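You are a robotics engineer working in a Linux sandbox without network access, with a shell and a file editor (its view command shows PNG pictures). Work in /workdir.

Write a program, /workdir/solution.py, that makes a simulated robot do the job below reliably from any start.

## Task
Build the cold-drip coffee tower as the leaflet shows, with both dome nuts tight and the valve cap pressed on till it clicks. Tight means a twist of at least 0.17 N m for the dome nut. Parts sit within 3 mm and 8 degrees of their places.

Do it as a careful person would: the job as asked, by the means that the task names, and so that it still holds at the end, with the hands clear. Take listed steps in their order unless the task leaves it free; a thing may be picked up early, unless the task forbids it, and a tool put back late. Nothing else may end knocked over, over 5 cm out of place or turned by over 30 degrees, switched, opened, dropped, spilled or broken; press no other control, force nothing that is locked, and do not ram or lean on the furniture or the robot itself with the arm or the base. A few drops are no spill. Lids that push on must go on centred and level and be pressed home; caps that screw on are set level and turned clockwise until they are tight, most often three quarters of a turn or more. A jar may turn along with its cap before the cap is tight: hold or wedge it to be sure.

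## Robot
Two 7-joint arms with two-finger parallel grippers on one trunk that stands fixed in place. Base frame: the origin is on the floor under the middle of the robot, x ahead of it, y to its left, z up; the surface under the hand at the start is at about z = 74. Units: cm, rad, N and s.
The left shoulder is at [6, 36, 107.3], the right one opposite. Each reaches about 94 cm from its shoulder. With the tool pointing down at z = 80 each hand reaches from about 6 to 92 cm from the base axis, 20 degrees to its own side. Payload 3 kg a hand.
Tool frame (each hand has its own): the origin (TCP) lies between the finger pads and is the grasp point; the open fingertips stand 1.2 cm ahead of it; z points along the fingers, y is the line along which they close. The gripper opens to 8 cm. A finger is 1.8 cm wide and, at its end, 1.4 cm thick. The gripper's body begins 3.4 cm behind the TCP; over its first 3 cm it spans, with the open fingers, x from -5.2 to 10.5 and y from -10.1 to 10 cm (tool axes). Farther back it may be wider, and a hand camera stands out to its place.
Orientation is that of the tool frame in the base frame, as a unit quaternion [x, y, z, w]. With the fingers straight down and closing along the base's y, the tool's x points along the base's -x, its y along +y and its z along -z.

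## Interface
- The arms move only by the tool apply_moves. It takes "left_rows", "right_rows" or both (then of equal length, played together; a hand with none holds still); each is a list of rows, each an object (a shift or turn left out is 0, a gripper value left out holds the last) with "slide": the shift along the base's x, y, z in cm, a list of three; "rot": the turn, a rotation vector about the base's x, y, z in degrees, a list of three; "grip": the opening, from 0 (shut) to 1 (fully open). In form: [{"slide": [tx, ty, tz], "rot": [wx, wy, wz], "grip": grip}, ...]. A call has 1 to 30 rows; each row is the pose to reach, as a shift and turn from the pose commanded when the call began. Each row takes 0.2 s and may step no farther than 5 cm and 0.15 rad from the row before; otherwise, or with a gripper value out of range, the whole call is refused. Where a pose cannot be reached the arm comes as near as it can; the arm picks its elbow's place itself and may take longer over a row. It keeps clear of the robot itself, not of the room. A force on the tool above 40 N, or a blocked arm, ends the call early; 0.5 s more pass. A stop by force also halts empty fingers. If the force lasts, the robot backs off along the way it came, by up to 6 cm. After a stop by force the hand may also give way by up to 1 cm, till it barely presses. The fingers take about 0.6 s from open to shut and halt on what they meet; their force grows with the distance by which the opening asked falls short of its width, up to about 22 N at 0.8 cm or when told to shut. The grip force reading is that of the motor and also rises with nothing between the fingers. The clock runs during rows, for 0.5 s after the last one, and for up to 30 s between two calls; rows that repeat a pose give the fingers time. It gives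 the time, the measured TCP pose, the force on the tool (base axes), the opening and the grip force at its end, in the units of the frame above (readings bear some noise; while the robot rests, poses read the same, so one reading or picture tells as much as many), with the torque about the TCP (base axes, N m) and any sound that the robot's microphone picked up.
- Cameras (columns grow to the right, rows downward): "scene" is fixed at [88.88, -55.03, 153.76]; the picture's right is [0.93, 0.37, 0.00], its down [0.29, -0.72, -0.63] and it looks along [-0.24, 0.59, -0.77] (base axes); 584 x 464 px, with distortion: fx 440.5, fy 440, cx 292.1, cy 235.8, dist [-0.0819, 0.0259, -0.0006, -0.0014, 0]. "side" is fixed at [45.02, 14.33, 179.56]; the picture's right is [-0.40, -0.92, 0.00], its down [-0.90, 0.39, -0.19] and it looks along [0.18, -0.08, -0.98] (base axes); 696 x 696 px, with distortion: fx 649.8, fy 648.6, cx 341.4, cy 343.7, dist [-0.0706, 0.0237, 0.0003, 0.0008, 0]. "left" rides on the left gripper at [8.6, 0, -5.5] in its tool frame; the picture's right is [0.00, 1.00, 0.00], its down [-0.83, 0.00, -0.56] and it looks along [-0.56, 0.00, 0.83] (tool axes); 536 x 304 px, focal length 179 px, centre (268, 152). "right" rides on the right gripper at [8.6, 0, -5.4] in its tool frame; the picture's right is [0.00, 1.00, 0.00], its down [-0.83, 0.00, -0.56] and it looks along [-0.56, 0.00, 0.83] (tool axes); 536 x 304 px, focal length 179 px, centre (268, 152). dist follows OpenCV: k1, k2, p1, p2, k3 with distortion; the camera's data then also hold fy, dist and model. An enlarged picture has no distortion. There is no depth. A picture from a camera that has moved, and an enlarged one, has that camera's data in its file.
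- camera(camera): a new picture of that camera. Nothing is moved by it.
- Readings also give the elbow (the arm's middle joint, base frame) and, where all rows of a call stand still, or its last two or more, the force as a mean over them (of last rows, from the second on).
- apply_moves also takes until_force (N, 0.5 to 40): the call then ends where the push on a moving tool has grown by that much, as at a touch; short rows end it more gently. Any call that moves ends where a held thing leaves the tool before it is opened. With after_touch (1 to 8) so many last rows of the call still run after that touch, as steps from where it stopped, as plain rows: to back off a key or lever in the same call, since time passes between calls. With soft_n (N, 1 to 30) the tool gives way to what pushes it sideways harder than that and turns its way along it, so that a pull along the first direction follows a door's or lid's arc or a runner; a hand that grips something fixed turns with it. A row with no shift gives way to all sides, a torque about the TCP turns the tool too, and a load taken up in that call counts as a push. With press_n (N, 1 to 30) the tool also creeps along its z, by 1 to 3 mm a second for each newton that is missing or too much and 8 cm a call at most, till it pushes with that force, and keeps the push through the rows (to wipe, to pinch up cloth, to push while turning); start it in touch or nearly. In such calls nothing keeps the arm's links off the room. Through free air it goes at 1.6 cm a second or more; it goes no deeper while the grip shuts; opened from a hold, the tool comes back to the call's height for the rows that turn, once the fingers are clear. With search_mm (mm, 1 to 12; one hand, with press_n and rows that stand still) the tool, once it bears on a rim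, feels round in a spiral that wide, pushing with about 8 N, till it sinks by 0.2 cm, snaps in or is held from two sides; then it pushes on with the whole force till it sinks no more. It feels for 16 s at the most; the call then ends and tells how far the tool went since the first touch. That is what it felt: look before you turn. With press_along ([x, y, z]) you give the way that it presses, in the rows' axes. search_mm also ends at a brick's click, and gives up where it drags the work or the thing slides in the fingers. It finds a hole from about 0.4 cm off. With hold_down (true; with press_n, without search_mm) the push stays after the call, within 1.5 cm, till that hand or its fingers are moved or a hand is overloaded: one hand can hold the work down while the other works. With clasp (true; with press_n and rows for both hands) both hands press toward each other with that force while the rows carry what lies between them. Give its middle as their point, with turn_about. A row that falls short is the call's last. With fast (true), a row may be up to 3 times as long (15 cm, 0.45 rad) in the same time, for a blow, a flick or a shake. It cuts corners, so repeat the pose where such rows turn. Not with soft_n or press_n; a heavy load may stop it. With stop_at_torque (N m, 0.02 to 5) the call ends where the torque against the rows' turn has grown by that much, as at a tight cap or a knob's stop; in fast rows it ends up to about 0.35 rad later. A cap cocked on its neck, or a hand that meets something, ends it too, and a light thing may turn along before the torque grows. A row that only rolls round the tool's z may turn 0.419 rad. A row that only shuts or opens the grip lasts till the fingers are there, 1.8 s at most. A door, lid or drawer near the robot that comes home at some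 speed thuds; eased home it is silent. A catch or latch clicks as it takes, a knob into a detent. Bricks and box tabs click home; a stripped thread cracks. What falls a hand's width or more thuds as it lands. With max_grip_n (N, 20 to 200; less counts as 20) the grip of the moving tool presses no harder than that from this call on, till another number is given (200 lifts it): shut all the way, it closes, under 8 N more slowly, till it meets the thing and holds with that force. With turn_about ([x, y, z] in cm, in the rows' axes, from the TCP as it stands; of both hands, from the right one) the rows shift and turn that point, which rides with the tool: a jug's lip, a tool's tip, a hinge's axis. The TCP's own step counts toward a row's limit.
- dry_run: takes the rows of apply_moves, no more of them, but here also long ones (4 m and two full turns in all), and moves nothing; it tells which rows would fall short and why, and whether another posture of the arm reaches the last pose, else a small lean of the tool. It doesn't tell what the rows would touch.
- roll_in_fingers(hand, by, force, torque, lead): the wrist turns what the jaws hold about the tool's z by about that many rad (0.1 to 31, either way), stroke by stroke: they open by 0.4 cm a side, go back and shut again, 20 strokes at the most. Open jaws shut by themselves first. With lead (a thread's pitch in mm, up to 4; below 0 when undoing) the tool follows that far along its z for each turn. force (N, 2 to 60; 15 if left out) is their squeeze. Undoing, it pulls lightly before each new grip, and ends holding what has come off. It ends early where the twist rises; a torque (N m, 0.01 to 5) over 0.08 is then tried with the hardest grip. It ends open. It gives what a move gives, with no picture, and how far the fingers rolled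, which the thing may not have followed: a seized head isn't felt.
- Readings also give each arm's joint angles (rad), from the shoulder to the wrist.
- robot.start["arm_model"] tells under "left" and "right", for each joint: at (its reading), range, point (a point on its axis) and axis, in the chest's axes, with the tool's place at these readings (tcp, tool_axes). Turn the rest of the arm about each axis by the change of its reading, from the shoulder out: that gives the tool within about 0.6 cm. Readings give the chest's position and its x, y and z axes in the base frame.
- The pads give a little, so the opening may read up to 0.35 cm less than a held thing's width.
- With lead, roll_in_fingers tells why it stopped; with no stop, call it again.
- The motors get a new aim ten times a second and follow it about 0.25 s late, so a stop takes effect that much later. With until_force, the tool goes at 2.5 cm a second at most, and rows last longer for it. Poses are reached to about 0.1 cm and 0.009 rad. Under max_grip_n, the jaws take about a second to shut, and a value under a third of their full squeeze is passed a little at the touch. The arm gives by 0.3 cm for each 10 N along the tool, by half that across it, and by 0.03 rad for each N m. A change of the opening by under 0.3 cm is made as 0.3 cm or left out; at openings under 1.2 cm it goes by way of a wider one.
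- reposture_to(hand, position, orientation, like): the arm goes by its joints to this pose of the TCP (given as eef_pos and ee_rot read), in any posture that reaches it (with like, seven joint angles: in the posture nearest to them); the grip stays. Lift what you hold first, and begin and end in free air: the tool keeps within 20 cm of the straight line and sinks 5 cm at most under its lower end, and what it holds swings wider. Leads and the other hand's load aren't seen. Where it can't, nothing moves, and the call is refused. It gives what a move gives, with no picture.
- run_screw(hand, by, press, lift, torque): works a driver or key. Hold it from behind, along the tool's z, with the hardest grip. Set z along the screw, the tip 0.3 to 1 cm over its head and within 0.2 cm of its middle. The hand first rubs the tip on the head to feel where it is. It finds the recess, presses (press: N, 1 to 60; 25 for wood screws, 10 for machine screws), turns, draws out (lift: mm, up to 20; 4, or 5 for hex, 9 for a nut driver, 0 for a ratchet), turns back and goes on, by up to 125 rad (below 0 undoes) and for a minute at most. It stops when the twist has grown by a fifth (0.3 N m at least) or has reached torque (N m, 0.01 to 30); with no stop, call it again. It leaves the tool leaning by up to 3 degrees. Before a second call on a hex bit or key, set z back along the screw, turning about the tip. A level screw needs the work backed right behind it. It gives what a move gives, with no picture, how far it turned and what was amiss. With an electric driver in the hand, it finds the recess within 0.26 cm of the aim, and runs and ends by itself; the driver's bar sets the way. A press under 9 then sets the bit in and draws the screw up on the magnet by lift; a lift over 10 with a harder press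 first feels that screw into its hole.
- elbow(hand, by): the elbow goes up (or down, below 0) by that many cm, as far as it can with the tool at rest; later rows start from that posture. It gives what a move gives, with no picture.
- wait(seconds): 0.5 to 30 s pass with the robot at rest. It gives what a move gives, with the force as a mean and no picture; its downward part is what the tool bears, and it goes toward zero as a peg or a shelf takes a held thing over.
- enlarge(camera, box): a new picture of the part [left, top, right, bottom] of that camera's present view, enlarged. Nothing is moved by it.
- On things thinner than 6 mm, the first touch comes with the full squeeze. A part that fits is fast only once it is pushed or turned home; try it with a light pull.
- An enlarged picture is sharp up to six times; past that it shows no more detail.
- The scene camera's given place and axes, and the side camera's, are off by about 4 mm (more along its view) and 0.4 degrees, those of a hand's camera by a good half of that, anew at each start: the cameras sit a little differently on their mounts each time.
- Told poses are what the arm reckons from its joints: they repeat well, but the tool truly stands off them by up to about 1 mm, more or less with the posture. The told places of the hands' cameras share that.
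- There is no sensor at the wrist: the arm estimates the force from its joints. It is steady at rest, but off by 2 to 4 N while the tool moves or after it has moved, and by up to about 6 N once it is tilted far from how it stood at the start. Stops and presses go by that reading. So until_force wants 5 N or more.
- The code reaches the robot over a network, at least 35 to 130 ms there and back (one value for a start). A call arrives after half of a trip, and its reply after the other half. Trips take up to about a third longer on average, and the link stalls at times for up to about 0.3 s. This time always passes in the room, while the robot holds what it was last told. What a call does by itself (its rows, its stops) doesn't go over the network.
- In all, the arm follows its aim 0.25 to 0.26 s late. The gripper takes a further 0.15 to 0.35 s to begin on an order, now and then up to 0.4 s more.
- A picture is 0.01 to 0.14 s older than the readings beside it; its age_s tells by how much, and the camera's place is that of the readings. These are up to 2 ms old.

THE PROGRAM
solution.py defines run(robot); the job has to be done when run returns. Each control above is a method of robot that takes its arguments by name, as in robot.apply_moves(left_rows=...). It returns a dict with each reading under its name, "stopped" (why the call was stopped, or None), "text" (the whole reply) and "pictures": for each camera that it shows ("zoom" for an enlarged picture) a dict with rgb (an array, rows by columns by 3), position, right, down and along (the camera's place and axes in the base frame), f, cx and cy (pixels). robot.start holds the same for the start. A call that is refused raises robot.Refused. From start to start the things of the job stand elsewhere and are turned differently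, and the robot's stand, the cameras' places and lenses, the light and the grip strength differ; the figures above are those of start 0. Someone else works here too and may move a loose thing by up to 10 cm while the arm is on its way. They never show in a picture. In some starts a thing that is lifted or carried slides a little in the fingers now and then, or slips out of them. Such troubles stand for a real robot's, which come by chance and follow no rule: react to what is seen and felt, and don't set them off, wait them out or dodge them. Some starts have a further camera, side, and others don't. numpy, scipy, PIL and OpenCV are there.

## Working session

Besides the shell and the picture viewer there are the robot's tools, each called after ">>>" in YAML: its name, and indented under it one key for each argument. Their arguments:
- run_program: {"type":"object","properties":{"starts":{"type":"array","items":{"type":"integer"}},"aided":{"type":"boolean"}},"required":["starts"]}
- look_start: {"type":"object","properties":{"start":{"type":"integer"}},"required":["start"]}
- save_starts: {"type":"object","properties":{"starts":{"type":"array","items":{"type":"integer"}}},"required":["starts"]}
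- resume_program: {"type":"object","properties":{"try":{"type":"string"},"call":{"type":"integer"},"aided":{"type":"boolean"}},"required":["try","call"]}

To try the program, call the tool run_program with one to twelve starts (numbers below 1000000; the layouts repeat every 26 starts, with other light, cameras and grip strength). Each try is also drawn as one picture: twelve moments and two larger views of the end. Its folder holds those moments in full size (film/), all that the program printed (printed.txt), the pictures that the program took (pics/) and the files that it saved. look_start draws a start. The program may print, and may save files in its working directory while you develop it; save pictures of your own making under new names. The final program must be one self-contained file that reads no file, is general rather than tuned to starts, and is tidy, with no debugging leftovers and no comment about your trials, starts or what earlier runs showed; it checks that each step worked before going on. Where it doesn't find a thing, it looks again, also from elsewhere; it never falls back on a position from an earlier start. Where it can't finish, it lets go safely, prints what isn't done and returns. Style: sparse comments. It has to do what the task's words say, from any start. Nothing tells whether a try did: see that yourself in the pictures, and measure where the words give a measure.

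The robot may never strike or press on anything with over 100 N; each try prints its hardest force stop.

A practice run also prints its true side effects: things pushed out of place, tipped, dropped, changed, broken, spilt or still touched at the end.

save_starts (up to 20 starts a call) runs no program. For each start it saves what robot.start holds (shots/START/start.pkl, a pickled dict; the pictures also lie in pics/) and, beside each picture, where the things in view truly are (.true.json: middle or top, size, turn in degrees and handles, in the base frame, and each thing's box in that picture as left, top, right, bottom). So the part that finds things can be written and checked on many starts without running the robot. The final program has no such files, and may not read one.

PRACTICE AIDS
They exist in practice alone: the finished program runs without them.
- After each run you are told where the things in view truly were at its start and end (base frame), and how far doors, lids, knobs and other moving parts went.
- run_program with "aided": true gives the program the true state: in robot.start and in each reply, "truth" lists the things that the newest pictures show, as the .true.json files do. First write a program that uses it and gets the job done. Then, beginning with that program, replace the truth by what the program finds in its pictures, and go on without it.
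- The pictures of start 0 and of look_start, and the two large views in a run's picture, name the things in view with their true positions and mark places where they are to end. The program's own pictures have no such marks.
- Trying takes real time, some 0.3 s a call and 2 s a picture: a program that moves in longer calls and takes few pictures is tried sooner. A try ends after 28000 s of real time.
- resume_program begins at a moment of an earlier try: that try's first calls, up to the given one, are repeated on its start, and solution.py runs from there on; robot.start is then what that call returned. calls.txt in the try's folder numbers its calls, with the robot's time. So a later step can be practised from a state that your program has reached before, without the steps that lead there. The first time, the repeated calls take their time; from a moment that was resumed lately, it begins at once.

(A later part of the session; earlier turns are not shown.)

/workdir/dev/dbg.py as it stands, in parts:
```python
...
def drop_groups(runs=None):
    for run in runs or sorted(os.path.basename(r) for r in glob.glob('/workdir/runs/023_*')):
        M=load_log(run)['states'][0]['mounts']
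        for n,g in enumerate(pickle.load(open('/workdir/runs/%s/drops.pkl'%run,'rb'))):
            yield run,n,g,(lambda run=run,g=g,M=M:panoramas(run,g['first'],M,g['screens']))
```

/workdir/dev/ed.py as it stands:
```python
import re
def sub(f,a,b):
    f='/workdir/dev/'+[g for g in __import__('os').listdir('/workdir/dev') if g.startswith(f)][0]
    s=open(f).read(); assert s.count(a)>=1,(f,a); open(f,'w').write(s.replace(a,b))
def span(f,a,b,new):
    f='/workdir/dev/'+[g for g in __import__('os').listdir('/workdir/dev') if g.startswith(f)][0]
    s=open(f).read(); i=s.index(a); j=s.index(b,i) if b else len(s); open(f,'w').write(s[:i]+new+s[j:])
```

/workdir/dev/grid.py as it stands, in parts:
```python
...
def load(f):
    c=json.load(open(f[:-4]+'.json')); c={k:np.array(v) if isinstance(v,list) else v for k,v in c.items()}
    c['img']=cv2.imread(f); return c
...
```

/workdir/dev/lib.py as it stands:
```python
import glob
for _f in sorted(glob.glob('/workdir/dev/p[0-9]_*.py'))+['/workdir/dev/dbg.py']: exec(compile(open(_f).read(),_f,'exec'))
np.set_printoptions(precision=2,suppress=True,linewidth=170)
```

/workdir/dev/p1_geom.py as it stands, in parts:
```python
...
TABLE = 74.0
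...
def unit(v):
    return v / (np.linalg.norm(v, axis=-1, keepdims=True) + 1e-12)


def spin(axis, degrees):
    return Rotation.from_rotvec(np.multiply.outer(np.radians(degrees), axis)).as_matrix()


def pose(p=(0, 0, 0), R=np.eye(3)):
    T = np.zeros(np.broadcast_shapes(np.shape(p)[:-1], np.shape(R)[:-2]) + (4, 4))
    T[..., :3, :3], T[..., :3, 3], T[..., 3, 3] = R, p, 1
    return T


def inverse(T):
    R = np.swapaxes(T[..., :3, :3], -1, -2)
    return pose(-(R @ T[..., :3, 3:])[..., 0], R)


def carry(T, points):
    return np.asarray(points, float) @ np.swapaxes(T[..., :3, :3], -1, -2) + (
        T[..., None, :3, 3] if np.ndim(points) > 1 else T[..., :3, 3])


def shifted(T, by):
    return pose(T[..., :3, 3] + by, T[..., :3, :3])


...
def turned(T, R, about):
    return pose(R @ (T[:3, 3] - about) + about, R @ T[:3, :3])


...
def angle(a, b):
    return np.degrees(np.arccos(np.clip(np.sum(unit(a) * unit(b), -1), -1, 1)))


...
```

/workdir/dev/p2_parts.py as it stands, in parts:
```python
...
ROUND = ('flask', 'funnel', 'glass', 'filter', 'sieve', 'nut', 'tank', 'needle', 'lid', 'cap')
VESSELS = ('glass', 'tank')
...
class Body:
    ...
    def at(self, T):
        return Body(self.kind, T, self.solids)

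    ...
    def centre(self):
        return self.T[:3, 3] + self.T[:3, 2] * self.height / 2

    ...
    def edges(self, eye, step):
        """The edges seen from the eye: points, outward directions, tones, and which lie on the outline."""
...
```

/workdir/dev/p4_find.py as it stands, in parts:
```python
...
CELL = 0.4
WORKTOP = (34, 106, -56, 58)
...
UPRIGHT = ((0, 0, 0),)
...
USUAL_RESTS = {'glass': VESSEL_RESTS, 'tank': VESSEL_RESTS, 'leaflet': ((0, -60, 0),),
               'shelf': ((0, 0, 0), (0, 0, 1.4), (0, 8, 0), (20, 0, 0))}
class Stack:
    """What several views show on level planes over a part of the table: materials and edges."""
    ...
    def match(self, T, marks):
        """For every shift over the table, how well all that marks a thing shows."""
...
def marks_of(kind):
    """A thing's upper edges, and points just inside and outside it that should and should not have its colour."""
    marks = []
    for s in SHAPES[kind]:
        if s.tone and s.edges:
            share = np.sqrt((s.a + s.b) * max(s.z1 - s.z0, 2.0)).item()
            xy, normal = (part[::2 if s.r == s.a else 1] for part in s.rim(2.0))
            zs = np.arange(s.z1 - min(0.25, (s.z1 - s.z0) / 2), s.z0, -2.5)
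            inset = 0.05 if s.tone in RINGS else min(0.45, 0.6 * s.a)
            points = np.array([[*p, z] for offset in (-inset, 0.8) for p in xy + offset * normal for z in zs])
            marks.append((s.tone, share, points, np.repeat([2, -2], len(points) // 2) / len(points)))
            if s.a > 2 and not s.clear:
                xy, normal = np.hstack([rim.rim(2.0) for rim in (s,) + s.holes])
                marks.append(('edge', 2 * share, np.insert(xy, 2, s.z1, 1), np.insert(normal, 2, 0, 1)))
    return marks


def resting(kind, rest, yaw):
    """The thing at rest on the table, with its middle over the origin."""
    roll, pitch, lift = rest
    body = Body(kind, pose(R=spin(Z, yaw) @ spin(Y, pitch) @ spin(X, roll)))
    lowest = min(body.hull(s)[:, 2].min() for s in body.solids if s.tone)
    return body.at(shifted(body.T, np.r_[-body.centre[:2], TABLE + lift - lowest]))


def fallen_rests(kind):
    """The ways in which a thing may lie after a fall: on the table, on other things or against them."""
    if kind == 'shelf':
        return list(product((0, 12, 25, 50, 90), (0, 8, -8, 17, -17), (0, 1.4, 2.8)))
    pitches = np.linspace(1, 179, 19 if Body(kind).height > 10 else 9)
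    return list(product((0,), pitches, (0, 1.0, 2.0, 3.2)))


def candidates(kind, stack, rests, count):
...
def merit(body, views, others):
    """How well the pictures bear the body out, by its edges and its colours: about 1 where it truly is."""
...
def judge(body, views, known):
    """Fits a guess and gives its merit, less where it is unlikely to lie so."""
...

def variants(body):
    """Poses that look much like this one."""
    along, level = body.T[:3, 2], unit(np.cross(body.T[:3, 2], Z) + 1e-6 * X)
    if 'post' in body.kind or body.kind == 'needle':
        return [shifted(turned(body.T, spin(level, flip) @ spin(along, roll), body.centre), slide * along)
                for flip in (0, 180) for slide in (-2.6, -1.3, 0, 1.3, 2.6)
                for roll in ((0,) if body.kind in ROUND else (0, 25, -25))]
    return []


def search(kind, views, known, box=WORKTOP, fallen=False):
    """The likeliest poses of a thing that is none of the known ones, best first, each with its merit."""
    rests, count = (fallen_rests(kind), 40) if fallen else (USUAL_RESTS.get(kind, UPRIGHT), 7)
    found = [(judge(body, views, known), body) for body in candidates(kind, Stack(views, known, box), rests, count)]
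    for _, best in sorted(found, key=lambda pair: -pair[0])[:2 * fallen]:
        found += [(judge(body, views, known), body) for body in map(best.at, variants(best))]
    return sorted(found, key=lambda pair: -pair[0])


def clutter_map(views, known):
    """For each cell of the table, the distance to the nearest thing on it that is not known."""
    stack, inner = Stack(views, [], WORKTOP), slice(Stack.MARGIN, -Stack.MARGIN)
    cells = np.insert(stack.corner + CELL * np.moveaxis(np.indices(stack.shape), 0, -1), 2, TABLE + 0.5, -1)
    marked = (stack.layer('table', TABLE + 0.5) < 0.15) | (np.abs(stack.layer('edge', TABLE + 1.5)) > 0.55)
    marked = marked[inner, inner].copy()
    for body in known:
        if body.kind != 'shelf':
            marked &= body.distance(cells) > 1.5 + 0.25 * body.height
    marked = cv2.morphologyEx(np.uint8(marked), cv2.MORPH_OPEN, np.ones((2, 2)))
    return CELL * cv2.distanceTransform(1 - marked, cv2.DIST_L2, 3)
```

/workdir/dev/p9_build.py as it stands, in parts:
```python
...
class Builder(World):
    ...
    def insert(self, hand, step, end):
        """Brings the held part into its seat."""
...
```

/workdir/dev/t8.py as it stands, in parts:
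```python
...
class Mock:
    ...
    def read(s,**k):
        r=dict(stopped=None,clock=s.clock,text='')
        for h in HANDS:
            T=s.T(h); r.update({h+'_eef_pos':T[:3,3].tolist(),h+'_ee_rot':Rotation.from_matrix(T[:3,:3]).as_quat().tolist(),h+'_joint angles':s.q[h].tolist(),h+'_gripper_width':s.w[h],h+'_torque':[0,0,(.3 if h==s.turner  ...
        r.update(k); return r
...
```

```bash
cd /workdir && cat > dev/t13.py <<'E'
"""fallen search against the reference poses; t13.py half [kinds] [rank]"""
exec(open('/workdir/dev/lib.py').read())
if os.path.exists('/workdir/dev/try.py'): exec(open('/workdir/dev/try.py').read())
R=[r for r in pickle.load(open('/workdir/v/ref%s.pkl'%sys.argv[1],'rb')) if r[5]>.5]
kinds=sys.argv[2].split(',') if len(sys.argv)>2 and sys.argv[2]!='all' else None
def apart(a,b):
    if a.kind=='shelf': return np.linalg.norm(a.centre-b.centre), max(min(x,180-x) for x in (angle(a.T[:3,0],b.T[:3,0]),angle(a.T[:3,2],b.T[:3,2])))
    return np.linalg.norm(a.centre-b.centre), angle(a.T[:3,2],b.T[:3,2])
for run,n,g,V in drop_groups(sorted({r[0] for r in R})):
    E=[r for r in R if r[:2]==(run,n) and (not kinds or any(k in r[2] for k in kinds)) and (angle(r[3][:3,2],Z)>3 or r[3][2,3]>74.6 or 'post' in r[2] or 'every' in sys.argv)]
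    if not E: continue
    V=V()
    for _,_,kind,T,K,m,_ in E:
        K=[Body(*k) for k in K]; b=Body(kind,T); at=b.centre+(5,-4,0); box=(at[0]-18,at[0]+18,at[1]-18,at[1]+18); t0=time.time()
        if 'rank' in sys.argv:
            C=candidates(kind,Stack(V,K,box),fallen_rests(kind),40); D=[apart(b,c) for c in C]
            r=[i for i,(e,a) in enumerate(D) if e<1.1 and a<(16 if b.height>4 else 30)]
            print(kind,run[9:],n,'t%d'%angle(T[:3,2],Z),'|',r[0] if r else 'BAD',flush=True)
        else:
            F=search(kind,V,K,box,True); e,a=apart(b,F[0][1]) if F else (9,9)
            print(kind,run[9:],n,'t%d'%angle(T[:3,2],Z),'|','ok' if e<.4 and a<(6 if b.height>4 else 16) else 'BAD %.2f/%.2f e%.1f a%d'%(F[0][0] if F else 0,m,e,a),'| %.0f'%(time.time()-t0),flush=True)
E
cat > dev/two.sh <<'E'
(python3 /workdir/dev/$1.py 0 $2 $3 $4 > /workdir/v/o0 2>&1 & python3 /workdir/dev/$1.py 1 $2 $3 $4 > /workdir/v/o1 2>&1; wait); sort /workdir/v/o0 /workdir/v/o1
E
sh dev/two.sh t13 all rank | awk -F'|' '{split($1,a," "); printf "%s%s", (a[1]!=p?"\n" a[1] ":":""), $2; p=a[1]}'
```

```text
filter: BAD BAD 15 10 0 BAD 0 1
flask: 5 0 BAD 0
funnel: 0 0 1
glass: 0 2 0 0 0 0 0 0
lid: 0 2
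lower: 13 BAD BAD 32 BAD 2 28 24 0 BAD BAD 0 0 BAD 0 31 37 BAD BAD 23
needle: BAD BAD 0 1 BAD BAD 3 9
nut: BAD BAD 13
shelf: BAD 0 0 0 0 0 0 0 0 0 0 0 0 0
tank: 0 0 BAD 0 0
upper: 5 39 BAD 1 9 3 BAD BAD 1 0 13 BAD 27 21 0 0
```

```bash
cd /workdir && cat > dev/try.py <<'E'
WE=float(os.environ.get('WE',1)); WT=float(os.environ.get('WT',1)); WO=float(os.environ.get('WO',1))
def marks_above(body):
    points,out,tones,outline=body.edges(body.centre+99*Z,.8)
    back=inverse(body.T); flat=unit(out*(1,1,0))@body.T[:3,:3]; points=carry(back,points)
    k=len(points)//40+1
    marks=[('edge',WE,points[::k],flat[::k])]
    for tone in set(tones[outline])-{''}:
        s=np.flatnonzero(outline&(tones==tone))[::k]
        if len(s) and WT: marks.append((tone,WT*len(s)*k/outline.sum(),np.vstack([points[s]-.4*flat[s],points[s]+.6*flat[s]]),np.repeat([1,-1],len(s))/len(s)))
    return marks
def candidates(kind, stack, rests, count):
    old, found, long = marks_of(kind), [], Body(kind).height > 10
    tot=sum(m[1] for m in old); old=[(m[0],WO*m[1]/tot,m[2],m[3]) for m in old if WO]
    for rest in rests:
        if kind in ROUND:
            yaws = np.arange(0, 360, 8 if long else 15) if 5 < rest[1] < 175 else [0]
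        else:
            yaws = np.arange(0, 360 if any(rest[:2]) or kind == 'full rack' else 180, 6)
        level = resting(kind, rest, 0); marks=old+marks_above(level)
        poses = pose(R=spin(Z, yaws)) @ level.T
        scores = np.array([stack.match(T, marks) for T in poses])
        best = scores.max(0)
        for i, j in np.argwhere((best == cv2.dilate(best, np.ones((9, 9)))) & (best > 0.06)):
            found.append((best[i, j], shifted(poses[scores[:, i, j].argmax()], [*stack.corner + CELL * np.array([i, j]), 0])))
    found.sort(key=lambda pair: -pair[0])
    chosen = []
    for score, T in found[:400]:
        near = [body for body in chosen if np.linalg.norm((body.centre - Body(kind, T).centre)[:2]) < 2.5]
        if score > 0.4 * found[0][0] and len(near) < 8 and len(chosen) < count:
            chosen.append(Body(kind, T))
    return chosen
E
cat > dev/rk.sh <<'E'
sh /workdir/dev/two.sh t13 $1 rank | awk -F'|' '{split($1,a," "); printf "%s%s", (a[1]!=p?"\n" a[1] ":":""), $2; p=a[1]}'; echo
E
WE=1 WT=0 WO=1 sh dev/rk.sh post,needle,filter,nut,tank,flask; WE=1 WT=1 WO=0 sh dev/rk.sh post,needle,filter,nut,tank,flask
```

```text
filter: BAD BAD 2 10 0 4 1 2
flask: 1 0 0 0
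lower: 15 BAD BAD 0 BAD 0 0 0 0 0 BAD 0 16 7 1 0 2 BAD BAD BAD
needle: 6 15 0 BAD 35 5 1 13
nut: BAD 7 BAD
tank: 0 0 4 1 BAD
upper: 0 0 6 0 BAD 0 10 BAD 10 BAD 4 4 0 0 0 0

filter: 0 0 0 0 0 1 0 1
flask: 0 2 8 0
lower: 0 2 BAD 0 BAD 3 2 0 0 0 BAD 1 9 7 1 0 0 BAD 33 0
needle: 1 12 2 BAD 2 7 5 BAD
nut: 5 4 BAD
tank: 2 0 5 BAD BAD
upper: 0 0 0 1 0 0 9 36 BAD BAD 0 0 0 0 0 0
```

```bash
cd /workdir && rm dev/try.py && python3 - <<'E'
exec(open('/workdir/dev/ed.py').read())
sub('p4',"def resting(",'''def marks_from_above(body):
    """The same for a thing in any pose, from the edges that it shows from above."""
    points, out, tones, outline = body.edges(body.centre + 99 * Z, 0.8)
    points, out, stride = carry(inverse(body.T), points), unit(out * (1, 1, 0)) @ body.T[:3, :3], len(points) // 40 + 1
    marks = [('edge', 1.0, points[::stride], out[::stride])]
    for tone in sorted(set(tones[outline])):
        k = np.flatnonzero(outline & (tones == tone))[::stride]
        marks.append((tone, len(k) * stride / outline.sum(), np.vstack([points[k] + way * out[k] for way in (-0.4, 0.6)]),
                      np.repeat([1, -1], len(k)) / len(k)))
    return marks


def resting(''')
sub('p4',"""def candidates(kind, stack, rests, count):
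    marks, found, long = marks_of(kind), [], Body(kind).height > 10
    for rest in rests:""","""def candidates(kind, stack, fallen):
    found, long = [], Body(kind).height > 10
    for rest in fallen_rests(kind) if fallen else USUAL_RESTS.get(kind, UPRIGHT):""")
sub('p4',"""        poses = pose(R=spin(Z, yaws)) @ level.T
""","""        poses, marks = pose(R=spin(Z, yaws)) @ level.T, marks_from_above(level) if fallen else marks_of(kind)
""")
sub('p4',"len(chosen) < count","len(chosen) < (40 if fallen else 7)")
span('p4',"def variants(","def clutter_map(",'''def variants(body):
    """Poses that look much like this one."""
    along, level = body.T[:3, 2], unit(np.cross(body.T[:3, 2], Z) + 1e-6 * X)
    if body.kind == 'shelf':
        return [shifted(turned(body.T, spin(body.T[:3, 0], roll), body.centre), rise * Z)
                for roll in (0, 15, -15, 40, -40, 70, -70) for rise in (0, 1.2, -1.2)]
    if body.radius < 2:
        return [shifted(resting(body.kind, (0, pitch, 0), yaw).T, body.centre * (1, 1, 0) + lift * Z)
                for lift in (0, max(body.centre[2] - TABLE - 1.1, 0)) for pitch, yaw in product((90,), range(0, 360, 30))]
    return [shifted(turned(body.T, spin(level, flip) @ spin(along, roll), body.centre), slide * body.height * along)
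            for flip in (0, 180) for slide in (0, 0.1, -0.1, 0.2, -0.2) for roll in ((0,) if body.kind in ROUND else (0, 30, -30))]


def search(kind, views, known, box=WORKTOP, fallen=False):
    """The likeliest pose of a thing that is none of the known ones, with its merit."""
    def ranked(bodies, found=()):
        return sorted([*found, *((judge(body, views, known), body) for body in bodies)], key=lambda pair: -pair[0])

    found = ranked(candidates(kind, Stack(views, known, box), fallen))
    for count in (3, 1) if fallen else (1,) * (kind in VESSELS):
        found = ranked([body.at(T) for _, body in found[:count] for T in variants(body)], found)
    return found


''')
E
sh dev/two.sh t13 all > v/o2; grep -c ok v/o2; grep -v ' ok' v/o2 | cut -c1-150 | head -30; awk -F'|' '{s+=$3;n++} END{print s/n}' v/o2
```

```text
1
                             ~~~~~~~~~^^^^^^
                             ~~~~~~~~~^^^^^^
                       ~~~~~~~~~~~^^^^^^^^^^
                       ~~~~~~~~~~~^^^^^^^^^^
                      ~~~~~~~~~~^^^^^^^^^^^^^^^^^^^^^^^^
                      ~~~~~~~~~~^^^^^^^^^^^^^^^^^^^^^^^^
                   ~~~~~~~~~~^^^^^^^^^^^^^^^^^^^^^^^^^^^^^^^^^^^^^^^^
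                   ~~~~~~~~~~^^^^^^^^^^^^^^^^^^^^^^^^^^^^^^^^^^^^^^^^
           ~~~~~~~~~~^^^^^^
           ~~~~~~~~~~^^^^^^
    F=search(kind,V,K,box,True); e,a=apart(b,F[0][1]) if F else (9,9)
    F=search(kind,V,K,box,True); e,a=apart(b,F[0][1]) if F else (9,9)
    found = ranked(candidates(kind, Stack(views, known, box), fallen))
    found = ranked(candidates(kind, Stack(views, known, box), fallen))
    return self.cache[name]
    return self.cache[name]
    score += weight * self.layer(tone, round(2 * z) / 2)[i:i + self.shape[0], j:j + self.shape[1]]
    score += weight * self.layer(tone, round(2 * z) / 2)[i:i + self.shape[0], j:j + self.shape[1]]
    scores = np.array([stack.match(T, marks) for T in poses])
    scores = np.array([stack.match(T, marks) for T in poses])
    value = self.level(view, view.tone(tone), z) / np.float32(255)
    value = self.level(view, view.tone(tone), z) / np.float32(255)
  File "/workdir/dev/p3_view.py", line 101, in tone
  File "/workdir/dev/p3_view.py", line 101, in tone
  File "/workdir/dev/p4_find.py", line 114, in candidates
  File "/workdir/dev/p4_find.py", line 114, in candidates
  File "/workdir/dev/p4_find.py", line 206, in search
  File "/workdir/dev/p4_find.py", line 206, in search
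  File "/workdir/dev/p4_find.py", line 39, in layer
  File "/workdir/dev/p4_find.py", line 39, in layer
1.025
```

```bash
cd /workdir && sed -i "s/for tone in sorted(set(tones\[outline\])):/for tone in sorted(set(tones[outline]) - {''}):/" dev/p4_find.py && sh dev/two.sh t13 all > v/o2; grep -c '| ok' v/o2; grep -v '| ok' v/o2 | cut -c1-150 | head -24; awk -F'|' '{s+=$3;n++} END{print s/n}' v/o2
```

```text
Still running in the background as job /tmp/bash_jobs.1000/cc4d38f96035 (pid 6945).
```

```bash
cd /workdir && cat /tmp/bash_jobs.1000/cc4d38f96035/stdout | head -30; grep -h "track_base" runs/022_*/printed.txt | awk '{print $7}' | sort | head -5 | tr '\n' ' '
```

```text
72
filter 4 0 t0 | BAD 1.19/1.08 e0.7 a12 | 7
funnel 2 1 t0 | BAD 0.84/0.80 e25.5 a91 | 7
glass 10 1 t89 | BAD 0.53/0.91 e0.5 a50 | 13
glass 10 2 t89 | BAD 0.54/0.93 e0.6 a48 | 14
glass 5 1 t86 | BAD 0.36/0.82 e0.9 a54 | 14
lower post 1 0 t0 | BAD 0.56/0.96 e21.4 a89 | 22
lower post 13 2 t0 | BAD 0.68/1.03 e17.9 a122 | 17
lower post 7 0 t88 | BAD 0.90/0.74 e0.4 a175 | 20
needle 2 1 t91 | BAD 0.80/1.24 e5.7 a175 | 9
nut 7 2 t12 | BAD 1.35/1.19 e18.9 a9 | 8
shelf 10 0 t0 | BAD 0.89/0.89 e19.4 a89 | 22
shelf 4 1 t1 | BAD 0.64/0.73 e4.8 a70 | 19
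shelf 5 1 t6 | BAD 0.76/0.88 e22.0 a85 | 21
tank 13 2 t89 | BAD 0.46/0.86 e0.5 a17 | 14
tank 4 1 t89 | BAD 0.30/0.78 e11.9 a108 | 13
upper post 1 2 t103 | BAD 0.83/0.95 e17.4 a37 | 18
upper post 2 1 t14 | BAD 0.41/0.78 e2.1 a15 | 22
upper post 2 1 t26 | BAD 0.36/0.93 e9.1 a81 | 23
upper post 5 2 t89 | BAD 0.67/0.88 e6.0 a5 | 22
16.5604
0.00 0.00 0.00 0.00 0.00 
```

```bash
cd /workdir && python3 - <<'E'
exec(open('/workdir/dev/ed.py').read())
sub('p4',"""        poses, marks = pose(R=spin(Z, yaws)) @ level.T, marks_from_above(level) if fallen else marks_of(kind)
""","""        poses, marks = pose(R=spin(Z, yaws)) @ level.T, marks_of(kind)
        if fallen and not level.solids[-1].clear:
            marks = marks_from_above(level) + marks * (long and rest[1] < 45)
""")
sub('p4',"""np.insert(normal, 2, 0, 1)))
    return marks
""","""np.insert(normal, 2, 0, 1)))
    total = sum(share for _, share, _, _ in marks)
    return [(tone, share / total, points, weights) for tone, share, points, weights in marks]
""")
sub('p4',"""    return [shifted(turned(body.T, spin(level, flip) @ spin(along, roll), body.centre), slide * body.height * along)
            for flip in (0, 180) for slide in (0, 0.1, -0.1, 0.2, -0.2) for roll in ((0,) if body.kind in ROUND else (0, 30, -30))]
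""","""    slides = (0, 0.1, -0.1, 0.2, -0.2) + (0.5, -0.5) * (body.kind == 'needle')
    return [shifted(turned(body.T, spin(level, flip) @ spin(along, roll), body.centre), slide * body.height * along)
            for flip, slide, roll in product((0, 180) if along[2] < 0.7 else (0,), slides,
                                             (0,) if body.kind in ROUND else (0, 30, -30))]
""")
E
sh dev/rk.sh post,needle,tank,glass,flask; grep -h -B2 "track_base base v1 share 0.[0-3]" runs/022_*/printed.txt | grep -v "^--" | cut -c1-150 | sed 's/  */ /g' | head -12; grep -h "track_base" runs/022_*/printed.txt | awk '{print $7}' | sort | cut -c1-3 | uniq -c | tr '\n' ' '
```

```text
C=candidates(kind,Stack(V,K,box),fallen_rests(kind),40);:
File:
Traceback:
TypeError::
[825 1234s] feel 10 met False left [0.02 0.03 0.07] F [-1.7, -2.8, 0.4]
[832 1240s] held lid shares [([41], 41, 8)] slid(tool) [-0.06 0. -0.13] swung [0. 1.17 0. ] w 5.28 v2 ERR [0.01 0.13 0.08] tilt 1.2/1
[835 1246s] track_base base v1 share 0.39 moved [-0.09 0.15 -0. ] turn [0. 0. 0.29] ERR [ 0.04 0.1 -0.08] tilt 0.0/0 yaw 0.6
[263 317s] feel 10 met False left [-0.02 -0.04 -0.01] F [-1.6, -1.6, 0.0]
[270 323s] held glass shares [([42], 42, 8)] slid(tool) [ 0.02 -0. -0.1 ] swung [-0. -0.62 -0. ] w 5.15 v2 ERR [ 0.03 -0.02 0.01] tilt 54.4/
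[276 331s] track_base base v1 share 0.00 moved [0. 0. 0.] turn [0. 0. 0.] ERR [-0.04 -0.08 -0.08] tilt 0.0/0 yaw -0.2
[633 864s] track upper post v2 share 0.71 moved [ 0.05 0.1 -0. ] turn [-0.29 -0.06 -0.61] ERR [-0.09 -0.05 -0.08] tilt 0.3/0 yaw -1.5
[637 870s] feel 10 met False left [-0.01 -0.04 -0.01] F [-0.1, -1.4, 0.9]
[646 881s] track_base base v1 share 0.00 moved [0. 0. 0.] turn [0. 0. 0.] ERR [-0.03 -0.05 -0.08] tilt 0.0/0 yaw -0.5
[492 583s] track upper post v2 share 0.67 moved [ 0.06 -0.05 -0. ] turn [ 0.05 0.48 -0.19] ERR [-0.06 0.16 -0.08] tilt 0.5/0 yaw -0.1
[496 588s] feel 10 met False left [-0.07 0.03 -0.05] F [6.1, 2.8, 5.8]
[502 595s] track_base base v1 share 0.00 moved [0. 0. 0.] turn [0. 0. 0.] ERR [-0.09 0.21 -0.08] tilt 0.0/0 yaw 0.4
      7 0.0       2 0.3       3 0.4      11 0.5      50 0.6      35 0.7      32 0.8       6 0.9 
```

```bash
cd /workdir && wc -l dev/p[0-9]_*.py && cat dev/mk.py dev/ed.py
```

```text
  151 dev/p1_geom.py
  148 dev/p2_parts.py
  228 dev/p3_view.py
  227 dev/p4_find.py
  214 dev/p5_arm.py
  141 dev/p6_plan.py
  115 dev/p7_rig.py
  164 dev/p8_world.py
  380 dev/p9_build.py
 1768 total
"""mk.py [final] | [stop=N] [try=NNN_startS step=K]"""
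import sys,glob,pickle,base64,zlib,numpy as np
a=dict((x.split('=')+[''])[:2] for x in sys.argv[1:])
src=''.join(open(f).read() for f in sorted(glob.glob('/workdir/dev/p[0-9]_*.py')))
if 'final' not in a:
    st=''
    if 'try' in a:
        S=[s for s in pickle.load(open('/workdir/runs/%s/log.pkl'%a['try'],'rb'))['states'] if len(s['tower'])-1==int(a['step'])][int(a.get('n',0))]
        S=dict(S)
        for n in ('tower','loose','fixtures'): S[n]=[(k,T.tolist()) for k,T in S[n]]
        S['mounts']={h:m.tolist() for h,m in S['mounts'].items()}; c=np.uint8(np.minimum(S['clutter'],12)*20); S['clutter']=(c.tobytes(),c.shape)
        st=base64.b64encode(zlib.compress(pickle.dumps(S))).decode(); print('resume call',S['call'])
    src+='\n_INJECT=%s'%a.get('inject',0)+'\n_STOP_AT=%s\n_STATE=%r\n_MAX_TROUBLES=%s\n'%(a.get('stop',99),st,a.get('troubles',3))+open('/workdir/dev/hooks.py').read()
    if 'x' in a: src+=open('/workdir/dev/x_%s.py'%a['x']).read()
open('/workdir/solution.py','w').write(src); compile(src,'solution.py','exec')
import re
def sub(f,a,b):
    f='/workdir/dev/'+[g for g in __import__('os').listdir('/workdir/dev') if g.startswith(f)][0]
    s=open(f).read(); assert s.count(a)>=1,(f,a); open(f,'w').write(s.replace(a,b))
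def span(f,a,b,new):
    f='/workdir/dev/'+[g for g in __import__('os').listdir('/workdir/dev') if g.startswith(f)][0]
    s=open(f).read(); i=s.index(a); j=s.index(b,i) if b else len(s); open(f,'w').write(s[:i]+new+s[j:])
```

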